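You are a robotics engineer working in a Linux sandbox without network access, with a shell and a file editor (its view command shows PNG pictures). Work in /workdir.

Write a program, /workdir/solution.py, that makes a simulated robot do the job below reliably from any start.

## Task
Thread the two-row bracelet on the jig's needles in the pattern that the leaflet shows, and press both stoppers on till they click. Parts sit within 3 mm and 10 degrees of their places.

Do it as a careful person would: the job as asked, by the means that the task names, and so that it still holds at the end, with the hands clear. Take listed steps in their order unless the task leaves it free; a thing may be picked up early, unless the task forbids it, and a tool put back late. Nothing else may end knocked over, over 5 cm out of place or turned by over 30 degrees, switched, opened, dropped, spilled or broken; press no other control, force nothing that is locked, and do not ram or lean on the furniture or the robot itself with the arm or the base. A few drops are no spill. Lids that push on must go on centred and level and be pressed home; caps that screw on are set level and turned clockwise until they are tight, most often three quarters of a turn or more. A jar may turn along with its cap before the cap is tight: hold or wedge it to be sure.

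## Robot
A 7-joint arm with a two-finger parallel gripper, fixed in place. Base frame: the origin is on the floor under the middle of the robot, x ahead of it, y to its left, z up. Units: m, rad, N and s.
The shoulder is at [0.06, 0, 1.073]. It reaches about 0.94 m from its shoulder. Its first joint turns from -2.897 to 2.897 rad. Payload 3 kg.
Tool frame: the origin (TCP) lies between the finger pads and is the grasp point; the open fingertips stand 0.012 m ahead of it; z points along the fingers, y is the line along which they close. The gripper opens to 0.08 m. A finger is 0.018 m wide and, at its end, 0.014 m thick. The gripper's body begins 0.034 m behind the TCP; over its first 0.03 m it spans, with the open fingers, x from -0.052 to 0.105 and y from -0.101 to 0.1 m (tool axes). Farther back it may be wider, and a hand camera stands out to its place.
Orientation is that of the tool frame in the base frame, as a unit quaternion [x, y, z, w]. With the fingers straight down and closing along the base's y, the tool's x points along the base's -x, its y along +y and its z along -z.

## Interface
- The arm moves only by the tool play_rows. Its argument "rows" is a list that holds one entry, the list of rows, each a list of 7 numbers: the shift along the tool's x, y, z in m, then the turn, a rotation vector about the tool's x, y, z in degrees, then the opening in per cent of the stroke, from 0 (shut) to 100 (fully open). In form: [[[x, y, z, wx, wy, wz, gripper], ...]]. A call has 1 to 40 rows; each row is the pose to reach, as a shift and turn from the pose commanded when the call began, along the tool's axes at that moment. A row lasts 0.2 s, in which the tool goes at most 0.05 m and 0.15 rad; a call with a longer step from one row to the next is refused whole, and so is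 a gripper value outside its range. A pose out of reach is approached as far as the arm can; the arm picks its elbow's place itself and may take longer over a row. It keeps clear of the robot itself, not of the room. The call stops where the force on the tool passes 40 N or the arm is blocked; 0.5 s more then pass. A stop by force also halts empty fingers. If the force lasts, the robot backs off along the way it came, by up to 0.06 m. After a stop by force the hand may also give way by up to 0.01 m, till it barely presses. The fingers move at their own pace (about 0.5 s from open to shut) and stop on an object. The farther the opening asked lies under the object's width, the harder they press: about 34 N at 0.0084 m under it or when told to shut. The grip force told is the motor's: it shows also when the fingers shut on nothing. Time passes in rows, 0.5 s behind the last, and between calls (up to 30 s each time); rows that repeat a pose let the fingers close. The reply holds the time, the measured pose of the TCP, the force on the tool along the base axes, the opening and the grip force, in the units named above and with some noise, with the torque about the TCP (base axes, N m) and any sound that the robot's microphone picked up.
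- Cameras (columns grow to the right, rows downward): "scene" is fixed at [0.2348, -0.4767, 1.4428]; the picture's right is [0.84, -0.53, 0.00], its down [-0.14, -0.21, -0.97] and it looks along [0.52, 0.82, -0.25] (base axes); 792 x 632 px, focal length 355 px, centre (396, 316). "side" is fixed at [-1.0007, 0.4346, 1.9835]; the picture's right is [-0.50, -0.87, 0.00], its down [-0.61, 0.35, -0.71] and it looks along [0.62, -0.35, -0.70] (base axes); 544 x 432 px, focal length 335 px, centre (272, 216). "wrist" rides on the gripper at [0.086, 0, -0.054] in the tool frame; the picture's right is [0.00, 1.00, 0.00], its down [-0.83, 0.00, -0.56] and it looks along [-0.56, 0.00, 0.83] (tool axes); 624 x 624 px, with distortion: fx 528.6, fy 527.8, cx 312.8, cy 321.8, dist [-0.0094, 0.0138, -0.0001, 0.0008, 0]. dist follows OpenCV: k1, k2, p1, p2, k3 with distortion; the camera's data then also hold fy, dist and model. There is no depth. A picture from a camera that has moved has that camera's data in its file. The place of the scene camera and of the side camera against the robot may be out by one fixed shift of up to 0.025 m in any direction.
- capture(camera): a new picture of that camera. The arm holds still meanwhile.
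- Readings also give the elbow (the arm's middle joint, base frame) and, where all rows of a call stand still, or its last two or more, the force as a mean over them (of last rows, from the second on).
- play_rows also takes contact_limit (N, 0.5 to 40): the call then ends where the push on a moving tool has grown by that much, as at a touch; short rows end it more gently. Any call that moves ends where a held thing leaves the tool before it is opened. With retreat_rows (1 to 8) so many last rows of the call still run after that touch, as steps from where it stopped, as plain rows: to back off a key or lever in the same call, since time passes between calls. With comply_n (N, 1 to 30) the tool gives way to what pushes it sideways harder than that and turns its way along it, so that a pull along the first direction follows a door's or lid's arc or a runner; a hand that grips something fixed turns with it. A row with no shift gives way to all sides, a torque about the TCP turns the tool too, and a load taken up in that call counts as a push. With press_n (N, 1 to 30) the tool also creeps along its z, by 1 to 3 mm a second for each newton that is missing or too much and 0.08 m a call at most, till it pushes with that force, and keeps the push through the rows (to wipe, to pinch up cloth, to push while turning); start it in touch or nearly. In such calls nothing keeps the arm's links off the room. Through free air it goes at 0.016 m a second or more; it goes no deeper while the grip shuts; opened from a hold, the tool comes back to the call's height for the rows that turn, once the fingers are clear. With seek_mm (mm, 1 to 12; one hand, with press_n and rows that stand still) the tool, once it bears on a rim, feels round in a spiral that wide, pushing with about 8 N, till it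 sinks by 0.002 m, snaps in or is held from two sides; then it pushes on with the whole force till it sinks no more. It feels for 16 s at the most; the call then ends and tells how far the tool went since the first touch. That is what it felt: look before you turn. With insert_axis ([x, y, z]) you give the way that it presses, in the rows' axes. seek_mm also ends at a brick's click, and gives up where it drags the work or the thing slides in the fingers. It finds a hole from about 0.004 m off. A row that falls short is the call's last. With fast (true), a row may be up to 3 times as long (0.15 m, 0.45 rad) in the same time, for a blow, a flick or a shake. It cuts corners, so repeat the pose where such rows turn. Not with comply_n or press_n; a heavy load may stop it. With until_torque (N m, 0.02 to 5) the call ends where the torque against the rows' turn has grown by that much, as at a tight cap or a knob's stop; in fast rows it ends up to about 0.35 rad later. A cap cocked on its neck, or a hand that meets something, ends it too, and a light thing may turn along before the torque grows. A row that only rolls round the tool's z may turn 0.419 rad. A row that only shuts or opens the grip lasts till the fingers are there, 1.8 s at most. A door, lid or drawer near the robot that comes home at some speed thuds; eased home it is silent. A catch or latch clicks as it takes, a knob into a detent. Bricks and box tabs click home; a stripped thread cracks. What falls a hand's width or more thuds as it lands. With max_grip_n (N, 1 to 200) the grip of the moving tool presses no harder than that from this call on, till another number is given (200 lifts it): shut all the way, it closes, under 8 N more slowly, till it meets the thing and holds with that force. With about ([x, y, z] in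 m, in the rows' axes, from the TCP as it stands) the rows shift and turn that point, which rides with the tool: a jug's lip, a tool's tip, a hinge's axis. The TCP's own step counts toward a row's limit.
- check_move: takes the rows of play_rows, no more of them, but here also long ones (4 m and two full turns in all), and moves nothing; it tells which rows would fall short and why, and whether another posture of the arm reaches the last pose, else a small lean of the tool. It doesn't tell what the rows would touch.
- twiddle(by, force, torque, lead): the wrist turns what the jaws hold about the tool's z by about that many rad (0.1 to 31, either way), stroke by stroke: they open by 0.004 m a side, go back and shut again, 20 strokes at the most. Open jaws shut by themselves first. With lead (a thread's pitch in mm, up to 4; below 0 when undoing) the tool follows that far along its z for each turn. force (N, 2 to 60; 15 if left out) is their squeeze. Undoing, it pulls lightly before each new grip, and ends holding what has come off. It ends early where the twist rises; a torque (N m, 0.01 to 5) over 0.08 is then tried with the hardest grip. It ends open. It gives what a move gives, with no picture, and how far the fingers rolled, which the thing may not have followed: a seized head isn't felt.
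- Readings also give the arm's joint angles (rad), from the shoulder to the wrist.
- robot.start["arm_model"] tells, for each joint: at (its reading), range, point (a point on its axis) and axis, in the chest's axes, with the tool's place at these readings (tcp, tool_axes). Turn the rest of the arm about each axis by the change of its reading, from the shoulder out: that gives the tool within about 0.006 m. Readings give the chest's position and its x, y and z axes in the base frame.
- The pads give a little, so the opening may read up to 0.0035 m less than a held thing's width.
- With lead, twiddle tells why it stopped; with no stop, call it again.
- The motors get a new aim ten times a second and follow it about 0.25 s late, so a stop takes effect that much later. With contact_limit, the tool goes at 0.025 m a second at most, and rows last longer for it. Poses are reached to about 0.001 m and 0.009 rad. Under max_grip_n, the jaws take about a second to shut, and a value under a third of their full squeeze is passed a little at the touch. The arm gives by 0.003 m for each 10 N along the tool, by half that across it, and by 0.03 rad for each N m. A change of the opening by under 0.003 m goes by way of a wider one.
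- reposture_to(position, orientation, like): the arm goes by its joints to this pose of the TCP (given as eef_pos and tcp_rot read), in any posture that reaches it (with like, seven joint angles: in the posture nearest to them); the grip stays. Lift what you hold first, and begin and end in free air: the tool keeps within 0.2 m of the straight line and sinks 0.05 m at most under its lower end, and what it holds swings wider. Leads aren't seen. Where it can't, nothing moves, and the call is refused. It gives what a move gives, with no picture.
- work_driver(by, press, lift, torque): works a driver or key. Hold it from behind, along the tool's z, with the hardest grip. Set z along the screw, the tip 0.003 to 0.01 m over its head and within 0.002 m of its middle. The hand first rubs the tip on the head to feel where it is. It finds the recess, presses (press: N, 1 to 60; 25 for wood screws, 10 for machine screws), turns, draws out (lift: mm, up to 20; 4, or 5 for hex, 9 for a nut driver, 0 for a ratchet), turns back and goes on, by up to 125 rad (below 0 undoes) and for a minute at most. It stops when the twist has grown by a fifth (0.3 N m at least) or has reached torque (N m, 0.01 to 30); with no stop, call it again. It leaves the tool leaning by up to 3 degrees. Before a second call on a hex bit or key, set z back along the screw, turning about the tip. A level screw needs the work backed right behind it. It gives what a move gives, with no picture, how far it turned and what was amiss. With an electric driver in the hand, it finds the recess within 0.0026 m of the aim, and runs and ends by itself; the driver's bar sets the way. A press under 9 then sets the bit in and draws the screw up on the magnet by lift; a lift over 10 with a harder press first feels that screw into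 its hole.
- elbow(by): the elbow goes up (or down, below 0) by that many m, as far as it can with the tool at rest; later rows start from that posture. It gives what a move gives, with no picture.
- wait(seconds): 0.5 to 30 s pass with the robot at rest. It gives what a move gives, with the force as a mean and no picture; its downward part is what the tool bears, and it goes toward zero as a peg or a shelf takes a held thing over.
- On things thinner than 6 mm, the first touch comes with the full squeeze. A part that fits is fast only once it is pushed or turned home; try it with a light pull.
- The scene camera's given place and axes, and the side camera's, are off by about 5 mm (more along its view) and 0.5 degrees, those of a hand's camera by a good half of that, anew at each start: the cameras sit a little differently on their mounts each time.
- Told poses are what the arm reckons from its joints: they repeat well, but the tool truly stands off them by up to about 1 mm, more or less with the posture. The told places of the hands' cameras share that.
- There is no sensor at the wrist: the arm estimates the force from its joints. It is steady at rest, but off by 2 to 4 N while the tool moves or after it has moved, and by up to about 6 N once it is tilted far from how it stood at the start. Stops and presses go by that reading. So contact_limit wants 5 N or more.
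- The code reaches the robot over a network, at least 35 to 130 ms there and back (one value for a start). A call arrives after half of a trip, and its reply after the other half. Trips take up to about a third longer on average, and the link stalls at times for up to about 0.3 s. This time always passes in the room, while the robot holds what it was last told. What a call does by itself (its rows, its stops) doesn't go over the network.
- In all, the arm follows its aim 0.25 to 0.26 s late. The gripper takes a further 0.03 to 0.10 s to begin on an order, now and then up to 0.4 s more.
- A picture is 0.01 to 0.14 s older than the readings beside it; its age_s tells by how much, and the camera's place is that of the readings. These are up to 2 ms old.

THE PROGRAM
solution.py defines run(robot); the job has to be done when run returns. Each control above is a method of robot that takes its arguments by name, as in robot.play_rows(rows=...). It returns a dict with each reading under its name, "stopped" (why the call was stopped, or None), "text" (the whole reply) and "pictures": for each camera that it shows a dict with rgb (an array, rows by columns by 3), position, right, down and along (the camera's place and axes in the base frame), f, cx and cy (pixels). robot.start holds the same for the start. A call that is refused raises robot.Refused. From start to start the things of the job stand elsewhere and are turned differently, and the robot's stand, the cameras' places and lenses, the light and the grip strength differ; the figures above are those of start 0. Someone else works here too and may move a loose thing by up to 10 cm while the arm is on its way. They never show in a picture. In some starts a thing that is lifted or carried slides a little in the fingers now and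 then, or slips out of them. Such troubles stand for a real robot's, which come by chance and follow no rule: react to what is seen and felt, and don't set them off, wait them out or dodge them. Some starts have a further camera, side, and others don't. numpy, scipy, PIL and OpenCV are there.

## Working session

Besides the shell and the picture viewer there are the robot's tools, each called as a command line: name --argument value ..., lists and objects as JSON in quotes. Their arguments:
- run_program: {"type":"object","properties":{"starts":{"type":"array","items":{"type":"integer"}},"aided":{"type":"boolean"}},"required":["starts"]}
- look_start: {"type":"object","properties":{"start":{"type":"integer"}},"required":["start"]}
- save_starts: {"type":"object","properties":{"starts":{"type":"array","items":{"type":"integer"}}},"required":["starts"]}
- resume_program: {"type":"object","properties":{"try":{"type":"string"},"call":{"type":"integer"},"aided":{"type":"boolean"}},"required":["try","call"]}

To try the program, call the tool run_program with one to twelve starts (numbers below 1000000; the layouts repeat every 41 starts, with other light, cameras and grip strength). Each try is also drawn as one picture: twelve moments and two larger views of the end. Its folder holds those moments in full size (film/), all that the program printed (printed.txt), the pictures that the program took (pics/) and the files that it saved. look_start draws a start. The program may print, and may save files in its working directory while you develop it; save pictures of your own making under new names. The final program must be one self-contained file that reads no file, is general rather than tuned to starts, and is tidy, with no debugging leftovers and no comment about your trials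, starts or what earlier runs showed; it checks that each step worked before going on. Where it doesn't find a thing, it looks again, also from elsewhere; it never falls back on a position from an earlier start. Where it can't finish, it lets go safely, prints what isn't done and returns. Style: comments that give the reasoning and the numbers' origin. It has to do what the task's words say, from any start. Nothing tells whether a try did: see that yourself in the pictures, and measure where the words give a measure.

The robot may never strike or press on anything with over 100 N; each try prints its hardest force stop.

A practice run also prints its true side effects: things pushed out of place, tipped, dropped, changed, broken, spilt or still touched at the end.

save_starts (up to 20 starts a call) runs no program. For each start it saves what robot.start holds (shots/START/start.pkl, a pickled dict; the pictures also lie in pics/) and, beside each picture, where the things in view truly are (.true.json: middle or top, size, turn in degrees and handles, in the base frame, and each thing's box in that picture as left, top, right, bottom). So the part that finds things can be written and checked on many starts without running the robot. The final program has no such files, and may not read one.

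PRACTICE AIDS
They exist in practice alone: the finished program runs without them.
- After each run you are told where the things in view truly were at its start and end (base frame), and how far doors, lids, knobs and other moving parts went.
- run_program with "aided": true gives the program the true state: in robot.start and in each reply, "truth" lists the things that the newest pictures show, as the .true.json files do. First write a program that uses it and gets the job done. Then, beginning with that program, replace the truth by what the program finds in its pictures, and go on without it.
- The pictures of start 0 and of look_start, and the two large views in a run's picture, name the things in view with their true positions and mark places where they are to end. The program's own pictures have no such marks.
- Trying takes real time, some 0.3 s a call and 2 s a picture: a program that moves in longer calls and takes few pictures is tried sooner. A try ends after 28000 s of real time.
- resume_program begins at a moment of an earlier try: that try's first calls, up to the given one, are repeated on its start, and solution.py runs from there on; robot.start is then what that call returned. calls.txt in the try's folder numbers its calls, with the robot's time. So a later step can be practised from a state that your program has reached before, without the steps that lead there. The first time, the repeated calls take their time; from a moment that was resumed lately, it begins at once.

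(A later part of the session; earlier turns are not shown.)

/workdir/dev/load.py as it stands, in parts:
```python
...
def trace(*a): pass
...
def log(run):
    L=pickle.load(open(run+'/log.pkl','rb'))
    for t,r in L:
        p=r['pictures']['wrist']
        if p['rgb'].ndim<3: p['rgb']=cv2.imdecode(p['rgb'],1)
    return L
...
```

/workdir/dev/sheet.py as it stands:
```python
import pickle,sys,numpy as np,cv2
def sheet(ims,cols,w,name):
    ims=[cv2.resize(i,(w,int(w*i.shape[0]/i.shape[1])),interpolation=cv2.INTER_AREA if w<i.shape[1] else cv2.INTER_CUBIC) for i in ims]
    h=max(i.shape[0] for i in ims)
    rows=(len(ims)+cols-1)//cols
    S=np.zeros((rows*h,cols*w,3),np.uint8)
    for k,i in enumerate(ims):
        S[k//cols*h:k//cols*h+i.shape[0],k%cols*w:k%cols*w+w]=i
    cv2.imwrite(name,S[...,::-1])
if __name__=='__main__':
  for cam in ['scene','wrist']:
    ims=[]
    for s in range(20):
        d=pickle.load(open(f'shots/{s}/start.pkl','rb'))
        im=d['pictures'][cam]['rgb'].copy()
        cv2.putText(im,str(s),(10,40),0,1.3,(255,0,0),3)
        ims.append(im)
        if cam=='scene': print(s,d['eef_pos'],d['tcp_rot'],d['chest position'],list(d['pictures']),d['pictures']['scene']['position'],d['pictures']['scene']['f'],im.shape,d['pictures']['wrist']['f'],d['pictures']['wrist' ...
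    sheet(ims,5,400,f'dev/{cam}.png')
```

run_program --starts '[0,3,7,9,19,24]' --aided true

```text
start 0: the program ran to its end; ended at 827 s after 541 calls; force stops 0; side effects: string orange on the floor; picture: runs/026_start0/film.png
truly, at the start (base frame, m): end bar middle [0.589, 0.428, 0.749], turned 36.0 degrees; teal barrel bead middle [0.111, 0.634, 0.747], turned -12.0 degrees; cream barrel bead middle [0.192, 0.573, 0.747], turned -25.0 degrees; spacer bar middle [0.436, 0.403, 0.744], turned -2.0 degrees; cream barrel bead middle [0.35, 0.439, 0.747], turned 113.0 degrees; orange barrel bead middle [0.3, 0.473, 0.747], turned 50.0 degrees; spacer bar middle [0.692, 0.423, 0.744], turned 126.0 degrees; orange barrel bead middle [0.121, 0.72, 0.751], turned 61.0 degrees; teal barrel bead middle [0.237, 0.485, 0.747], turned 159.0 degrees; orange barrel bead middle [0.255, 0.442, 0.747], turned -72.0 degrees; spacer bar middle [0.609, 0.358, 0.748], turned 60.0 degrees; orange barrel bead middle [0.124, 0.586, 0.747], turned 59.0 degrees; spacer bar middle [0.549, 0.149, 0.744], turned -131.0 degrees; teal barrel bead middle [0.368, 0.394, 0.747], turned 83.0 degrees; end bar middle [0.488, 0.238, 0.745], turned -87.0 degrees; bead stopper middle [0.592, 0.241, 0.751], turned -68.0 degrees
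truly, at the end (base frame, m): end bar middle [0.589, 0.428, 0.749], turned 36.0 degrees; teal barrel bead middle [0.414, 0.499, 0.823], turned -12.0 degrees; cream barrel bead middle [0.412, 0.499, 0.777], turned -105.0 degrees; spacer bar middle [0.436, 0.403, 0.744], turned -2.0 degrees; cream barrel bead middle [0.317, 0.533, 0.748], turned -176.0 degrees; spacer bar middle [0.406, 0.506, 0.85], turned 137.0 degrees; orange barrel bead middle [0.413, 0.498, 0.838], turned 82.0 degrees; teal barrel bead middle [0.398, 0.514, 0.777], turned 157.0 degrees; orange barrel bead middle [0.413, 0.499, 0.8], turned -56.0 degrees; spacer bar middle [0.406, 0.505, 0.789], turned 135.0 degrees; orange barrel bead middle [0.398, 0.513, 0.823], turned 87.0 degrees; cream barrel bead middle [0.399, 0.512, 0.8], turned -145.0 degrees; spacer bar middle [0.406, 0.506, 0.812], turned -45.0 degrees; cream barrel bead middle [0.454, 0.711, 0.747], turned 156.0 degrees; teal barrel bead middle [0.399, 0.513, 0.838], turned 103.0 degrees; end bar middle [0.405, 0.506, 0.765], turned -44.0 degrees
['cream', 'cream', 'orange', 'orange']
Not done: no orange could be picked up

start 3: the program ran to its end; ended at 830 s after 596 calls; force stops 0; side effects: string cream on the floor; picture: runs/026_start3/film.png
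truly, at the start (base frame, m): end bar middle [0.465, -0.296, 0.745], turned -81.0 degrees; teal barrel bead middle [0.632, 0.473, 0.747], turned 165.0 degrees; cream barrel bead middle [0.629, 0.117, 0.747], turned 7.0 degrees; spacer bar middle [0.614, -0.055, 0.744], turned -36.0 degrees; cream barrel bead middle [0.526, 0.088, 0.747], turned -93.0 degrees; orange barrel bead middle [0.614, 0.211, 0.751], turned -17.0 degrees; spacer bar middle [0.553, 0.015, 0.744], turned 63.0 degrees; orange barrel bead middle [0.665, 0.238, 0.751], turned -59.0 degrees; teal barrel bead middle [0.69, 0.478, 0.747], turned -5.0 degrees; teal barrel bead middle [0.522, 0.335, 0.751], turned 129.0 degrees; orange barrel bead middle [0.466, 0.42, 0.747], turned 10.0 degrees; spacer bar middle [0.464, 0.006, 0.744], turned 48.0 degrees; orange barrel bead middle [0.486, 0.126, 0.747], turned 64.0 degrees; cream barrel bead middle [0.455, 0.356, 0.747], turned 9.0 degrees; spacer bar middle [0.659, -0.246, 0.748], turned 149.0 degrees; cream barrel bead middle [0.463, 0.07, 0.747], turned -9.0 degrees
truly, at the end (base frame, m): end bar middle [0.477, -0.288, 0.747], turned -74.0 degrees; teal barrel bead middle [0.61, 0.045, 0.777], turned -178.0 degrees; cream barrel bead middle [0.609, 0.045, 0.8], turned -13.0 degrees; spacer bar middle [0.608, 0.036, 0.872], turned 90.0 degrees; cream barrel bead middle [0.609, 0.025, 0.861], turned -69.0 degrees; orange barrel bead middle [0.609, 0.045, 0.823], turned -18.0 degrees; spacer bar middle [0.609, 0.035, 0.811], turned 90.0 degrees; orange barrel bead middle [0.609, 0.045, 0.861], turned 30.0 degrees; teal barrel bead middle [0.69, 0.478, 0.747], turned -5.0 degrees; teal barrel bead middle [0.609, 0.046, 0.838], turned 49.0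 degrees; orange barrel bead middle [0.609, 0.025, 0.838], turned -35.0 degrees; spacer bar middle [0.609, 0.035, 0.789], turned 90.0 degrees; orange barrel bead middle [0.609, 0.026, 0.8], turned 65.0 degrees; spacer bar middle [0.61, 0.036, 0.849], turned -91.0 degrees; cream barrel bead middle [0.609, 0.025, 0.777], turned -10.0 degrees; teal barrel bead middle [0.609, 0.026, 0.823], turned -55.0 degrees
['end', 'teal', 'cream', 'cream', 'spacer', 'spacer']
Not done: no cream could be picked up

start 7: the program ran to its end; ended at 537 s after 389 calls; force stops 0; side effects: none; picture: runs/026_start7/film.png
truly, at the start (base frame, m): end bar middle [0.18, -0.642, 0.749], turned 140.0 degrees; teal barrel bead middle [0.677, -0.064, 0.747], turned 149.0 degrees; cream barrel bead middle [0.462, -0.11, 0.747], turned 95.0 degrees; spacer bar middle [0.344, -0.473, 0.744], turned 146.0 degrees; cream barrel bead middle [0.623, -0.123, 0.751], turned 17.0 degrees; orange barrel bead middle [0.786, -0.172, 0.747], turned 67.0 degrees; orange barrel bead middle [0.434, -0.273, 0.747], turned 86.0 degrees; teal barrel bead middle [0.358, -0.318, 0.747], turned -26.0 degrees; orange barrel bead middle [0.589, -0.002, 0.747], turned 0.0 degrees; spacer bar middle [0.274, -0.37, 0.744], turned 171.0 degrees; orange barrel bead middle [0.688, -0.322, 0.747], turned 16.0 degrees; cream barrel bead middle [0.3, -0.305, 0.747], turned 22.0 degrees; spacer bar middle [0.153, -0.429, 0.744], turned 70.0 degrees; cream barrel bead middle [0.405, -0.334, 0.747], turned 134.0 degrees; teal barrel bead middle [0.506, -0.091, 0.747], turned 144.0 degrees; end bar middle [0.339, -0.7, 0.745], turned -2.0 degrees
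truly, at the end (base frame, m): end bar middle [0.18, -0.642, 0.749], turned 140.0 degrees; teal barrel bead middle [0.413, -0.399, 0.838], turned -130.0 degrees; cream barrel bead middle [0.399, -0.413, 0.777], turned 95.0 degrees; spacer bar middle [0.406, -0.406, 0.85], turned 45.0 degrees; cream barrel bead middle [0.623, -0.123, 0.751], turned 17.0 degrees; orange barrel bead middle [0.653, -0.294, 0.748], turned -33.0 degrees; orange barrel bead middle [0.399, -0.413, 0.838], turned 86.0 degrees; teal barrel bead middle [0.399, -0.413, 0.823], turned -62.0 degrees; teal barrel bead middle [0.339, -0.375, 0.747], turned 136.0 degrees; orange barrel bead middle [0.399, -0.413, 0.8], turned -1.0 degrees; spacer bar middle [0.406, -0.406, 0.812], turned -135.0 degrees; orange barrel bead middle [0.413, -0.399, 0.823], turned 0.0 degrees; cream barrel bead middle [0.413, -0.399, 0.8], turned 23.0 degrees; spacer bar middle [0.406, -0.406, 0.789], turned 45.0 degrees; cream barrel bead middle [0.405, -0.334, 0.747], turned 134.0 degrees; teal barrel bead middle [0.413, -0.398, 0.777], turned 145.0 degrees
['teal', 'orange']
Not done: row 1 steps farther than a row can; nothing moved

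start 9: the program ran to its end; ended at 1015 s after 707 calls; force stops 0; side effects: none; picture: runs/026_start9/film.png
truly, at the start (base frame, m): end bar middle [0.26, -0.403, 0.749], turned 17.0 degrees; teal barrel bead middle [0.857, -0.022, 0.747], turned -153.0 degrees; cream barrel bead middle [0.523, 0.037, 0.747], turned -90.0 degrees; spacer bar middle [0.237, -0.262, 0.744], turned 134.0 degrees; cream barrel bead middle [0.3, -0.187, 0.747], turned 128.0 degrees; orange barrel bead middle [0.77, 0.055, 0.751], turned -165.0 degrees; spacer bar middle [0.36, -0.576, 0.744], turned 55.0 degrees; orange barrel bead middle [0.781, -0.085, 0.747], turned -67.0 degrees; teal barrel bead middle [0.827, 0.073, 0.747], turned 101.0 degrees; teal barrel bead middle [0.664, 0.083, 0.751], turned 70.0 degrees; orange barrel bead middle [0.507, -0.073, 0.747], turned -162.0 degrees; spacer bar middle [0.428, -0.485, 0.744], turned -119.0 degrees; orange barrel bead middle [0.569, -0.164, 0.747], turned 14.0 degrees; cream barrel bead middle [0.361, -0.124, 0.747], turned 132.0 degrees; spacer bar middle [0.404, -0.105, 0.744], turned 92.0 degrees; cream barrel bead middle [0.731, 0.085, 0.751], turned -45.0 degrees
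truly, at the end (base frame, m): end bar middle [0.505, -0.206, 0.765], turned 46.0 degrees; teal barrel bead middle [0.513, -0.199, 0.838], turned -124.0 degrees; cream barrel bead middle [0.499, -0.213, 0.777], turned -91.0 degrees; spacer bar middle [0.505, -0.206, 0.789], turned -135.0 degrees; cream barrel bead middle [0.513, -0.198, 0.883], turned 148.0 degrees; orange barrel bead middle [0.513, -0.199, 0.861], turned -128.0 degrees; spacer bar middle [0.506, -0.206, 0.872], turned 45.0 degrees; orange barrel bead middle [0.499, -0.213, 0.8], turned -69.0 degrees; teal barrel bead middle [0.513, -0.198, 0.777], turned 114.0 degrees; teal barrel bead middle [0.499, -0.212, 0.883], turned 172.0 degrees; orange barrel bead middle [0.514, -0.198, 0.823], turned -162.0 degrees; spacer bar middle [0.506, -0.206, 0.849], turned -135.0 degrees; orange barrel bead middle [0.499, -0.213, 0.838], turned 13.0 degrees; cream barrel bead middle [0.512, -0.198, 0.8], turned 132.0 degrees; spacer bar middle [0.506, -0.205, 0.811], turned 45.0 degrees; cream barrel bead middle [0.498, -0.213, 0.861], turned -42.0 degrees
['spacer', 'orange', 'teal', 'orange', 'spacer', 'teal']
The bracelet is threaded and both stoppers have clicked.

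start 19: the program ran to its end; ended at 842 s after 591 calls; force stops 0; side effects: string cream on the floor; picture: runs/026_start19/film.png
truly, at the start (base frame, m): end bar middle [0.083, -0.653, 0.745], turned 155.0 degrees; teal barrel bead middle [0.466, -0.3, 0.747], turned 55.0 degrees; cream barrel bead middle [0.817, -0.239, 0.747], turned 176.0 degrees; spacer bar middle [0.26, -0.65, 0.748], turned -82.0 degrees; cream barrel bead middle [0.805, -0.286, 0.747], turned -87.0 degrees; orange barrel bead middle [0.401, -0.3, 0.747], turned -83.0 degrees; spacer bar middle [0.142, -0.685, 0.744], turned 156.0 degrees; orange barrel bead middle [0.691, -0.342, 0.747], turned -97.0 degrees; teal barrel bead middle [0.756, -0.307, 0.747], turned 106.0 degrees; teal barrel bead middle [0.317, -0.326, 0.747], turned 54.0 degrees; orange barrel bead middle [0.572, -0.061, 0.747], turned 11.0 degrees; spacer bar middle [0.393, -0.617, 0.744], turned 176.0 degrees; orange barrel bead middle [0.422, -0.237, 0.747], turned 103.0 degrees; cream barrel bead middle [0.547, -0.178, 0.751], turned 111.0 degrees; spacer bar middle [0.233, -0.702, 0.748], turned -95.0 degrees; cream barrel bead middle [0.734, -0.094, 0.747], turned 112.0 degrees
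truly, at the end (base frame, m): end bar middle [0.455, -0.406, 0.765], turned -137.0 degrees; teal barrel bead middle [0.463, -0.399, 0.838], turned 55.0 degrees; cream barrel bead middle [0.463, -0.399, 0.8], turned -144.0 degrees; spacer bar middle [0.456, -0.407, 0.812], turned 45.0 degrees; orange barrel bead middle [0.449, -0.414, 0.838], turned -109.0 degrees; spacer bar middle [0.456, -0.406, 0.789], turned 43.0 degrees; orange barrel bead middle [0.463, -0.399, 0.861], turned -26.0 degrees; teal barrel bead middle [0.756, -0.307, 0.747], turned 106.0 degrees; teal barrel bead middle [0.449, -0.413, 0.823], turned 55.0 degrees; orange barrel bead middle [0.449, -0.413, 0.8], turned 4.0 degrees; spacer bar middle [0.456, -0.406, 0.872], turned 45.0 degrees; orange barrel bead middle [0.463, -0.398, 0.823], turned 104.0 degrees; cream barrel bead middle [0.449, -0.413, 0.861], turned 21.0 degrees; spacer bar middle [0.456, -0.407, 0.849], turned -136.0 degrees; cream barrel bead middle [0.449, -0.413, 0.777], turned 112.0 degrees; teal barrel bead middle [0.463, -0.399, 0.777], turned 4.0 degrees
['spacer', 'spacer', 'spacer', 'spacer', 'cream']
Not done: no cream could be picked up

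start 24: the program ran to its end; ended at 1543 s after 1044 calls; force stops 0; side effects: none; picture: runs/026_start24/film.png
truly, at the start (base frame, m): end bar middle [0.421, -0.179, 0.745], turned 19.0 degrees; teal barrel bead middle [0.634, 0.33, 0.751], turned -154.0 degrees; cream barrel bead middle [0.419, 0.278, 0.747], turned 46.0 degrees; spacer bar middle [0.732, -0.105, 0.744], turned -91.0 degrees; cream barrel bead middle [0.496, 0.351, 0.751], turned 150.0 degrees; orange barrel bead middle [0.486, 0.18, 0.747], turned 36.0 degrees; spacer bar middle [0.427, 0.123, 0.744], turned 17.0 degrees; orange barrel bead middle [0.448, 0.361, 0.747], turned -96.0 degrees; teal barrel bead middle [0.469, 0.576, 0.747], turned -20.0 degrees; teal barrel bead middle [0.705, 0.495, 0.747], turned -30.0 degrees; orange barrel bead middle [0.413, 0.377, 0.747], turned -42.0 degrees; spacer bar middle [0.704, -0.234, 0.744], turned -33.0 degrees; orange barrel bead middle [0.527, 0.523, 0.751], turned -27.0 degrees; cream barrel bead middle [0.717, 0.352, 0.747], turned -150.0 degrees; spacer bar middle [0.598, -0.295, 0.744], turned -82.0 degrees; cream barrel bead middle [0.693, 0.553, 0.747], turned 168.0 degrees
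truly, at the end (base frame, m): end bar middle [0.574, 0.142, 0.896], turned -90.0 degrees; teal barrel bead middle [0.574, 0.132, 0.883], turned 115.0 degrees; cream barrel bead middle [0.574, 0.132, 0.777], turned 87.0 degrees; spacer bar middle [0.574, 0.141, 0.872], turned -90.0 degrees; cream barrel bead middle [0.574, 0.132, 0.861], turned 113.0 degrees; orange barrel bead middle [0.574, 0.151, 0.823], turned 131.0 degrees; spacer bar middle [0.574, 0.141, 0.789], turned 90.0 degrees; orange barrel bead middle [0.574, 0.132, 0.838], turned 152.0 degrees; teal barrel bead middle [0.575, 0.152, 0.777], turned -23.0 degrees; teal barrel bead middle [0.574, 0.152, 0.838], turned -17.0 degrees; orange barrel bead middle [0.574, 0.132, 0.8], turned -59.0 degrees; spacer bar middle [0.573, 0.142, 0.849], turned 90.0 degrees; orange barrel bead middle [0.574, 0.152, 0.861], turned -23.0 degrees; cream barrel bead middle [0.573, 0.152, 0.8], turned -79.0 degrees; spacer bar middle [0.574, 0.141, 0.811], turned -90.0 degrees; cream barrel bead middle [0.574, 0.152, 0.883], turned -147.0 degrees
['end', 'end', 'cream', 'stopper', 'stopper', 'stopper']
Not done: no stopper could be picked up
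```

```bash
cd /workdir && cat > dev/dr.py <<'E'
exec(open('dev/load.py').read())
for run in sys.argv[1:]:
    L=pickle.load(open(run+'/log.pkl','rb')); jig=L[0][1]['jig']
    lines=open(run+'/trace.txt').read().split('\n'); lk=0; print('==',run)
    for i,l in enumerate(lines):
        if l.startswith('  look'): lk=int(l.split()[1])
        if l.startswith('RELEASED test'):
            kind=l.split()[2]; p=np.array(l.split('[')[1].strip(']').split(),float)
            nxt=[m for m in lines[i:] if m.startswith('new '+kind)][:1]
            print(f'#{lk}',kind,p[:2].round(),'->',nxt[0][4:60] if nxt else None)
E
python dev/dr.py runs/026_*; tail -12 runs/026_start7/trace.txt | cut -c1-220
```

```text
== runs/026_start0
#30 cream [-87.  -7.] -> cream [146.05 253.81   7.43] 0.75 0.93
#43 cream [164. 231.] -> cream [146.05 253.81   7.43] 0.75 0.93
#85 orange [-98.  51.] -> orange [-31.36 333.75  12.45] 0.96 0.0
#88 orange [-49. 354.] -> orange [-31.36 333.75  12.45] 0.96 0.0
== runs/026_start19
#36 spacer [  33. -312.] -> spacer [  49.72 -343.73   12.41] 0.87 0.92
#39 spacer [ 101. -195.] -> spacer [  49.72 -343.73   12.41] 0.87 0.92
#42 spacer [ -26. -420.] -> spacer [  49.72 -343.73   12.41] 0.87 0.92
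#62 spacer [   8. -358.] -> spacer [   7.28 -357.95    8.  ] 0.88 0.96
#100 cream [163. 330.] -> None
== runs/026_start24
#19 end [-154. -320.] -> end [-124.01   70.54   15.26] 0.89 0.0
#22 end [-133.   75.] -> end [-124.01   70.54   15.26] 0.89 0.0
#53 cream [-78. 210.] -> cream [-68.26 324.41  11.43] 0.98 0.98
#133 stopper [ -68. -406.] -> stopper [  -0.81 -415.66    7.  ] 0.94 0.0
#136 stopper [ 138. -196.] -> stopper [  -0.81 -415.66    7.  ] 0.94 0.0
#187 stopper [ -18. -278.] -> stopper [ -19.   -277.66   11.  ] 0.93 0.0
== runs/026_start3
#19 end [-144. -331.] -> end [-133.72 -323.8     8.05] 0.93 0.0
#27 teal [-158.  149.] -> teal [-155.51  149.14    7.43] 0.93 0.95
#35 cream [-154.  320.] -> cream [-40.07  38.12   9.05] 0.73 0.96
#48 cream [-82.  52.] -> cream [-40.07  38.12   9.05] 0.73 0.96
#61 spacer [  42. -277.] -> spacer [  29.62 -322.61    8.  ] 0.94 0.94
#64 spacer [  7. -93.] -> spacer [  29.62 -322.61    8.  ] 0.94 0.94
== runs/026_start7
#26 teal [-51. 433.] -> teal [-71.92 359.52  11.43] 0.88 0.92
#85 orange [101. 433.] -> orange [196.16 317.14   7.43] 0.9 0.87
== runs/026_start9
#38 spacer [-142.   -2.] -> spacer [-145.23   -4.11    4.  ] 0.91 0.97
#51 orange [  1. 371.] -> orange [ 14.12 347.78  12.45] 0.95 0.0
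#74 teal [-95. 316.] -> teal [-123.26  449.48    7.43] 0.88 0.92
#101 orange [  1. 330.] -> orange [ 35.36 370.83  12.45] 0.96 0.32
#123 spacer [ 162. -366.] -> spacer [ 153.15 -359.74    4.  ] 0.86 0.95
#143 teal [-124.  449.] -> teal [ 11.89 235.72  12.45] 0.93 0.0
  play 22 [ 223.1 -561.1  773.5] [-584.9   93.4 -146.2] [0.1, -1.3, 0.6] 0.0304 515.2  row 1 (row 1: the arm is stretched; short by 0.006 m and 0.0 rad) None
  play 21 [ 223.1 -561.1  773.5] [-583.1   94.9 -169.8] [0.6, -3.0, 0.2] 0.0304 516.0  row 1 (row 1: the arm is stretched; short by 0.013 m and 0.0 rad) None
ELBOW [-0.33, 1.192, -0.321, 0.496, 0.279, 1.621, -0.653]
  play 21 [ 223.1 -561.1  773.5] [-582.6   95.6 -176.4] [0.3, -2.8, 1.3] 0.0304 517.6  row 1 (row 1: the arm is stretched; short by 0.007 m and 0.0 rad) None
ELBOW [-0.337, 1.189, -0.307, 0.482, 0.267, 1.635, -0.649]
  play 21 [ 223.1 -561.1  773.5] [-582.7   95.5 -177.8] [0.5, -2.4, 1.1] 0.0304 519.3  row 1 (row 1: the arm is stretched; short by 0.006 m and 0.0 rad) None
  play 40 [ 761.6 -317.9  791.2] [ 0.4  0.2 -0.1] [0.1, -0.3, 1.1] 0.0304 527.9   None
  play 9 [ 761.6 -317.9  755.5] [ 1.  -0.1 -0.8] [0.2, -2.0, -0.8] 0.0304 530.6   stopped in row 9: the force on the tool changed by as much as was asked; the commanded pose now lies on the row's line, as far along as th
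  play 1 [ 760.7 -318.2  757.1] [-0.   0.1  0.7] [-0.2, -1.9, -0.8] 0.0304 531.3   None
  play 1 [ 760.7 -318.2  757.1] [ 0.   0.2 -0.4] [0.0, -2.2, -0.7] 0.0408 532.3   None
  play 2 [ 760.7 -318.2  797.1] [-0.1  0.3  0.4] [0.6, -1.2, 1.7] 0.0408 533.4   None
  play 15 [ 391.6 -387.4 1079.8] [ 0.5  0.1 -0.4] [2.4, -2.0, -1.0] 0.0408 537.3   None
```

```bash
cd /workdir && awk '/RELEASED test stopper/{f=1} f' runs/026_start24/trace.txt | grep -v "^  play" | grep -v "^plan y" | awk '/^  look/{lk=$2; next} {print lk, $0}' | cut -c1-130 | head -120
```

```text
 RELEASED test stopper [ -67.67 -406.23   16.98]
 RELEASED by itself stopper
 FETCH stopper [ 137.88 -195.94    7.  ] yaw=-90 pitch=0 skew=0 w=14 aside=0.0 lift=0 slack=6.0 gap=55.3 body=22 reach=120 cost=0.
134 toppled? stopper 0.99 0.0 0
134 seen True [ 137.68 -195.49    7.  ] 0.99 0.0 True
135 down [ 0.    0.11 -0.04] 0.98
136 shut [0.38 0.91 8.97] moved [-0.   -0.    1.13] 0.95 0.0
136 RELEASED test stopper [ 138.01 -195.67   17.06]
136 RELEASED by itself stopper
136 RESURVEY stopper
143 toppled? stopper 0.94 0.0 90
143 new stopper [  -0.81 -415.66    7.  ] 0.94 0.0
143 toppled? stopper 0.96 0.0 90
143 new stopper [ 218.74 -334.35    7.  ] 0.96 0.0
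143 toppled? stopper 0.95 0.0 90
143 drag plan stopper [315 -24 -12] 3.3 4.8 [-90.   0.   0.]
143 drag plan stopper [0 0 0] 0.0 2.5 [-55.   0.   0.]
143 SHIFT stopper [  -0.81 -415.66    7.  ] [-55.   0.   0.]
144 toppled? stopper 0.96 0.0 90
144 seen True [  -1.01 -415.15    7.  ] 0.96 0.0 False
145 toppled? stopper 0.14 0.0 90
145 lost stopper [ -47.76 -415.15    7.  ]
145 toppled? stopper 0.96 0.0 90
145 new stopper [ -17.23 -415.26    7.  ] 0.96 0.0
145 seen False [ -47.76 -415.15    7.  ] 0.96 0.0 False
145 drag plan stopper [315 -24 -12] 3.3 4.8 [-90.   0.   0.]
145 drag plan stopper [0 0 0] 0.0 1.8 [-30.   0.   0.]
145 SHIFT stopper [ -17.23 -415.26    7.  ] [-30.   0.   0.]
146 toppled? stopper 0.97 0.0 90
146 seen True [ -17.05 -415.05    7.  ] 0.97 0.0 False
147 toppled? stopper 0.97 0.0 90
147 seen True [ -16.95 -415.29    7.  ] 0.97 0.0 False
147 drag plan stopper [0 0 0] 0.0 1.8 [-30.   0.   0.]
147 drag plan stopper [315 -24 -12] 3.3 4.8 [-90.   0.   0.]
147 RESURVEY stopper
154 toppled? stopper 0.94 0.0 90
154 toppled? stopper 0.94 0.0 90
154 drag plan stopper [0 0 0] 0.0 1.8 [-30.   0.   0.]
154 drag plan stopper [315 -24 -12] 3.4 4.7 [-90.   0.   0.]
154 RESURVEY stopper
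161 toppled? stopper 0.94 0.0 90
161 toppled? stopper 0.96 0.67 90
161 toppled? stopper 0.94 0.0 90
161 drag plan stopper [0 0 0] 0.0 1.8 [-30.   0.   0.]
161 drag plan stopper [315 -24 -12] 3.4 4.7 [-90.   0.   0.]
161 SHIFT stopper [ -16.95 -415.29    7.  ] [-30.   0.   0.]
162 toppled? stopper 0.97 0.0 90
162 seen True [ -17.13 -415.17    7.  ] 0.97 0.0 False
163 toppled? stopper 0.96 0.0 90
163 seen True [ -17.11 -415.17    7.  ] 0.96 0.0 False
163 drag plan stopper [0 0 0] 0.0 1.8 [-30.   0.   0.]
163 drag plan stopper [315 -24 -12] 3.4 4.7 [-90.   0.   0.]
163 SHIFT stopper [ -17.11 -415.17    7.  ] [-30.   0.   0.]
164 toppled? stopper 0.97 0.0 90
164 seen True [ -17.03 -415.15    7.  ] 0.97 0.0 False
165 toppled? stopper 0.74 0.0 96
165 seen True [ -29.89 -414.69    7.3 ] 0.74 0.0 False
165 drag plan stopper [315 -24 -12] 3.4 4.7 [-90.   0.   0.]
165 drag plan stopper [0 0 0] 0.0 2.2 [-25.98 -15.     0.  ]
165 RESURVEY stopper
172 toppled? stopper 0.96 0.0 90
172 toppled? stopper 0.94 0.0 90
172 toppled? stopper 0.94 0.0 90
172 drag plan stopper [315 -24 -12] 3.4 4.7 [-90.   0.   0.]
172 drag plan stopper [0 0 0] 0.0 2.2 [-25.98 -15.     0.  ]
172 SHIFT stopper [ -29.89 -414.69    7.3 ] [-25.98 -15.     0.  ]
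173 toppled? stopper 0.97 0.0 90
173 seen True [ -27.23 -414.03    7.  ] 0.97 0.0 False
174 toppled? stopper 0.97 0.0 90
174 seen True [ -41.15 -424.12    7.  ] 0.97 0.0 False
174 drag plan stopper [0 0 0] 0.0 1.8 [-30.   0.   0.]
174 drag plan stopper [315 -24 -12] 3.4 4.7 [-90.   0.   0.]
174 RESURVEY stopper
181 toppled? stopper 0.95 0.0 90
181 toppled? stopper 0.95 0.0 90
181 drag plan stopper [0 0 0] 0.0 1.8 [-30.   0.   0.]
181 drag plan stopper [315 -24 -12] 3.4 4.6 [-90.   0.   0.]
181 SHIFT stopper [ -41.15 -424.12    7.  ] [-30.   0.   0.]
182 toppled? stopper 0.97 0.0 90
182 seen True [ -41.24 -424.3     7.  ] 0.97 0.0 False
183 toppled? stopper 0.97 0.0 90
183 seen True [ -54.11 -423.53    7.  ] 0.97 0.0 False
183 FETCH stopper [ -54.11 -423.53    7.  ] yaw=9 pitch=-25 skew=0 w=14 aside=1.5 lift=0 slack=6.0 gap=16.9 body=11 reach=59 cost=
184 toppled? stopper 0.99 0.0 90
184 seen True [ -53.6  -424.42    7.  ] 0.99 0.0 False
184 SET DOWN stopper [ -15.83 -273.87   20.46] 0.0
184 FETCH stopper [ -20.   -280.57   11.  ] yaw=0 pitch=0 skew=0 w=14 aside=0.0 lift=0 slack=6.0 gap=954.5 body=42 reach=99 cost=0
185 toppled? stopper 0.92 0.0 0
185 seen True [ -18.24 -278.35   11.  ] 0.92 0.0 True
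186 down [ 0.    0.27 -0.62] 0.93
187 shut [0.51 0.91 8.83] moved [ 0.   -0.    0.96] 0.9 0.0
187 RELEASED test stopper [ -18.01 -277.82   20.17]
187 RELEASED by itself stopper
187 drag plan stopper [315 -24 -12] 3.4 4.6 [-90.   0.   0.]
187 SHIFT stopper [ 219.26 -333.71    7.  ] [-90.   0.   0.]
188 toppled? stopper 0.98 0.0 90
188 seen True [ 218.85 -333.01    7.  ] 0.98 0.0 False
189 toppled? stopper 0.98 0.0 90
189 seen True [ 217.84 -332.12    7.  ] 0.98 0.0 False
189 drag plan stopper [315 -24 -12] 3.8 5.4 [-90.   0.   0.]
189 SHIFT stopper [ 217.84 -332.12    7.  ] [-90.   0.   0.]
190 toppled? stopper 0.98 0.0 90
190 seen True [ 218.1  -332.64    7.  ] 0.98 0.0 False
191 toppled? stopper 0.98 0.0 90
191 seen True [ 218.04 -332.29    7.  ] 0.98 0.0 False
191 drag plan stopper [315 -24 -12] 3.7 5.6 [-90.   0.   0.]
191 SHIFT stopper [ 218.04 -332.29    7.  ] [-90.   0.   0.]
192 toppled? stopper 0.98 0.0 90
192 seen True [ 218.08 -332.4     7.  ] 0.98 0.0 False
193 toppled? stopper 0.98 0.0 90
193 seen True [ 217.83 -332.44    7.  ] 0.98 0.0 False
193 drag plan stopper [300 -24 -12] 3.7 5.2 [-90.   0.   0.]
193 RESURVEY stopper
200 toppled? stopper 0.93 0.0 0
200 new stopper [ -19.   -277.66   11.  ] 0.93 0.0
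200 toppled? stopper 0.93 0.0 90
200 toppled? stopper 0.76 0.0 0
200 toppled? stopper 0.76 0.69 90
200 RESURVEY stopper
207 toppled? stopper 0.96 0.0 90
```

```bash
cd /workdir && awk '/RELEASED test orange/{f=1} f' runs/026_start7/trace.txt | cut -c1-170 | tail -n +14 | head -24; tail -12 runs/026_start7/calls.txt | cut -c1-400
```

```text
  look 89 sur0.26
  play 8 [ 705.   -67.4 1039. ] [0.8 0.4 0.1] [0.4, -1.6, 0.3] 0.0796 474.2   None
  look 90 sur0.45
  play 14 [ 407.  -405.4  954.8] [ 1.3 -0.2 -0.7] [1.2, -3.2, 1.0] 0.0796 479.4   None
  look 91 plate-60
  play 24 [ 407.  -405.2  954.9] [ 0.2  0.  -0.2] [-0.5, -4.2, 1.6] 0.0796 485.9   None
  play 4 [ 407.  -405.4  954.8] [0.5 0.4 0. ] [0.8, -2.7, -0.9] 0.0796 487.2   None
  look 92 plate125
new orange [196.16 317.14   7.43] 0.9 0.87
FETCH orange [196.16 317.14   7.43] yaw=-35 pitch=0 skew=0 w=17 aside=0.0 lift=0 slack=6.0 gap=957.4 body=10 reach=16 cost=3.6
  play 14 [ 770.1 -320.2  853.9] [-0.2 -0.2  0.1] [1.6, -2.4, 1.1] 0.0288 496.4   None
  look 93 orange_look
seen True [196.08 316.63   7.43] 0.85 0.94 True
plan yaw=-35 pitch=0 skew=0 w=17 aside=0.0 lift=0 slack=6.0 gap=957.4 body=10 reach=16 cost=3.7
  play 2 [ 769.6 -320.5  775.9] [0.7 0.  0.2] [1.3, -1.3, 0.4] 0.0288 499.1   None
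  play 7 [ 769.6 -320.5  753.9] [ 0.2  0.1 -0.2] [1.3, -1.3, 2.8] 0.0288 501.1   None
  look 94 orange_down
down [-0.   -0.62 -0.5 ] 0.84
  play 1 [ 769.6 -320.7  753.9] [ 0.1  0.4 -0.3] [1.8, -1.4, 1.6] 0.0168 503.1   None
  look 95 orange_shut
shut [-0.05  0.26  6.99] moved [-0.    0.05  0.31] 0.7 0.95
  play 2 [ 769.6 -320.2  834. ] [ 1.2 -0.8  1. ] [0.8, -0.7, 1.4] 0.0168 505.2   None
  play 3 [ 769.6 -320.2  884.7] [-4.4 -3.2 23.8] [0.7, -0.5, 0.1] 0.0168 506.7  row 2 (row 2: the arm is stretched; short by 0.007 m and 0.052 rad) None
ELBOW [-0.326, 1.323, -0.353, 0.471, 0.33, 1.517, -0.656]
377 515.2 s play_rows
378 516.0 s play_rows
379 516.9 s elbow
380 517.6 s play_rows
381 518.5 s elbow
382 519.3 s play_rows
383 527.9 s play_rows
384 530.6 s play_rows
385 531.3 s play_rows
386 532.3 s play_rows
387 533.4 s play_rows
388 537.3 s play_rows
```

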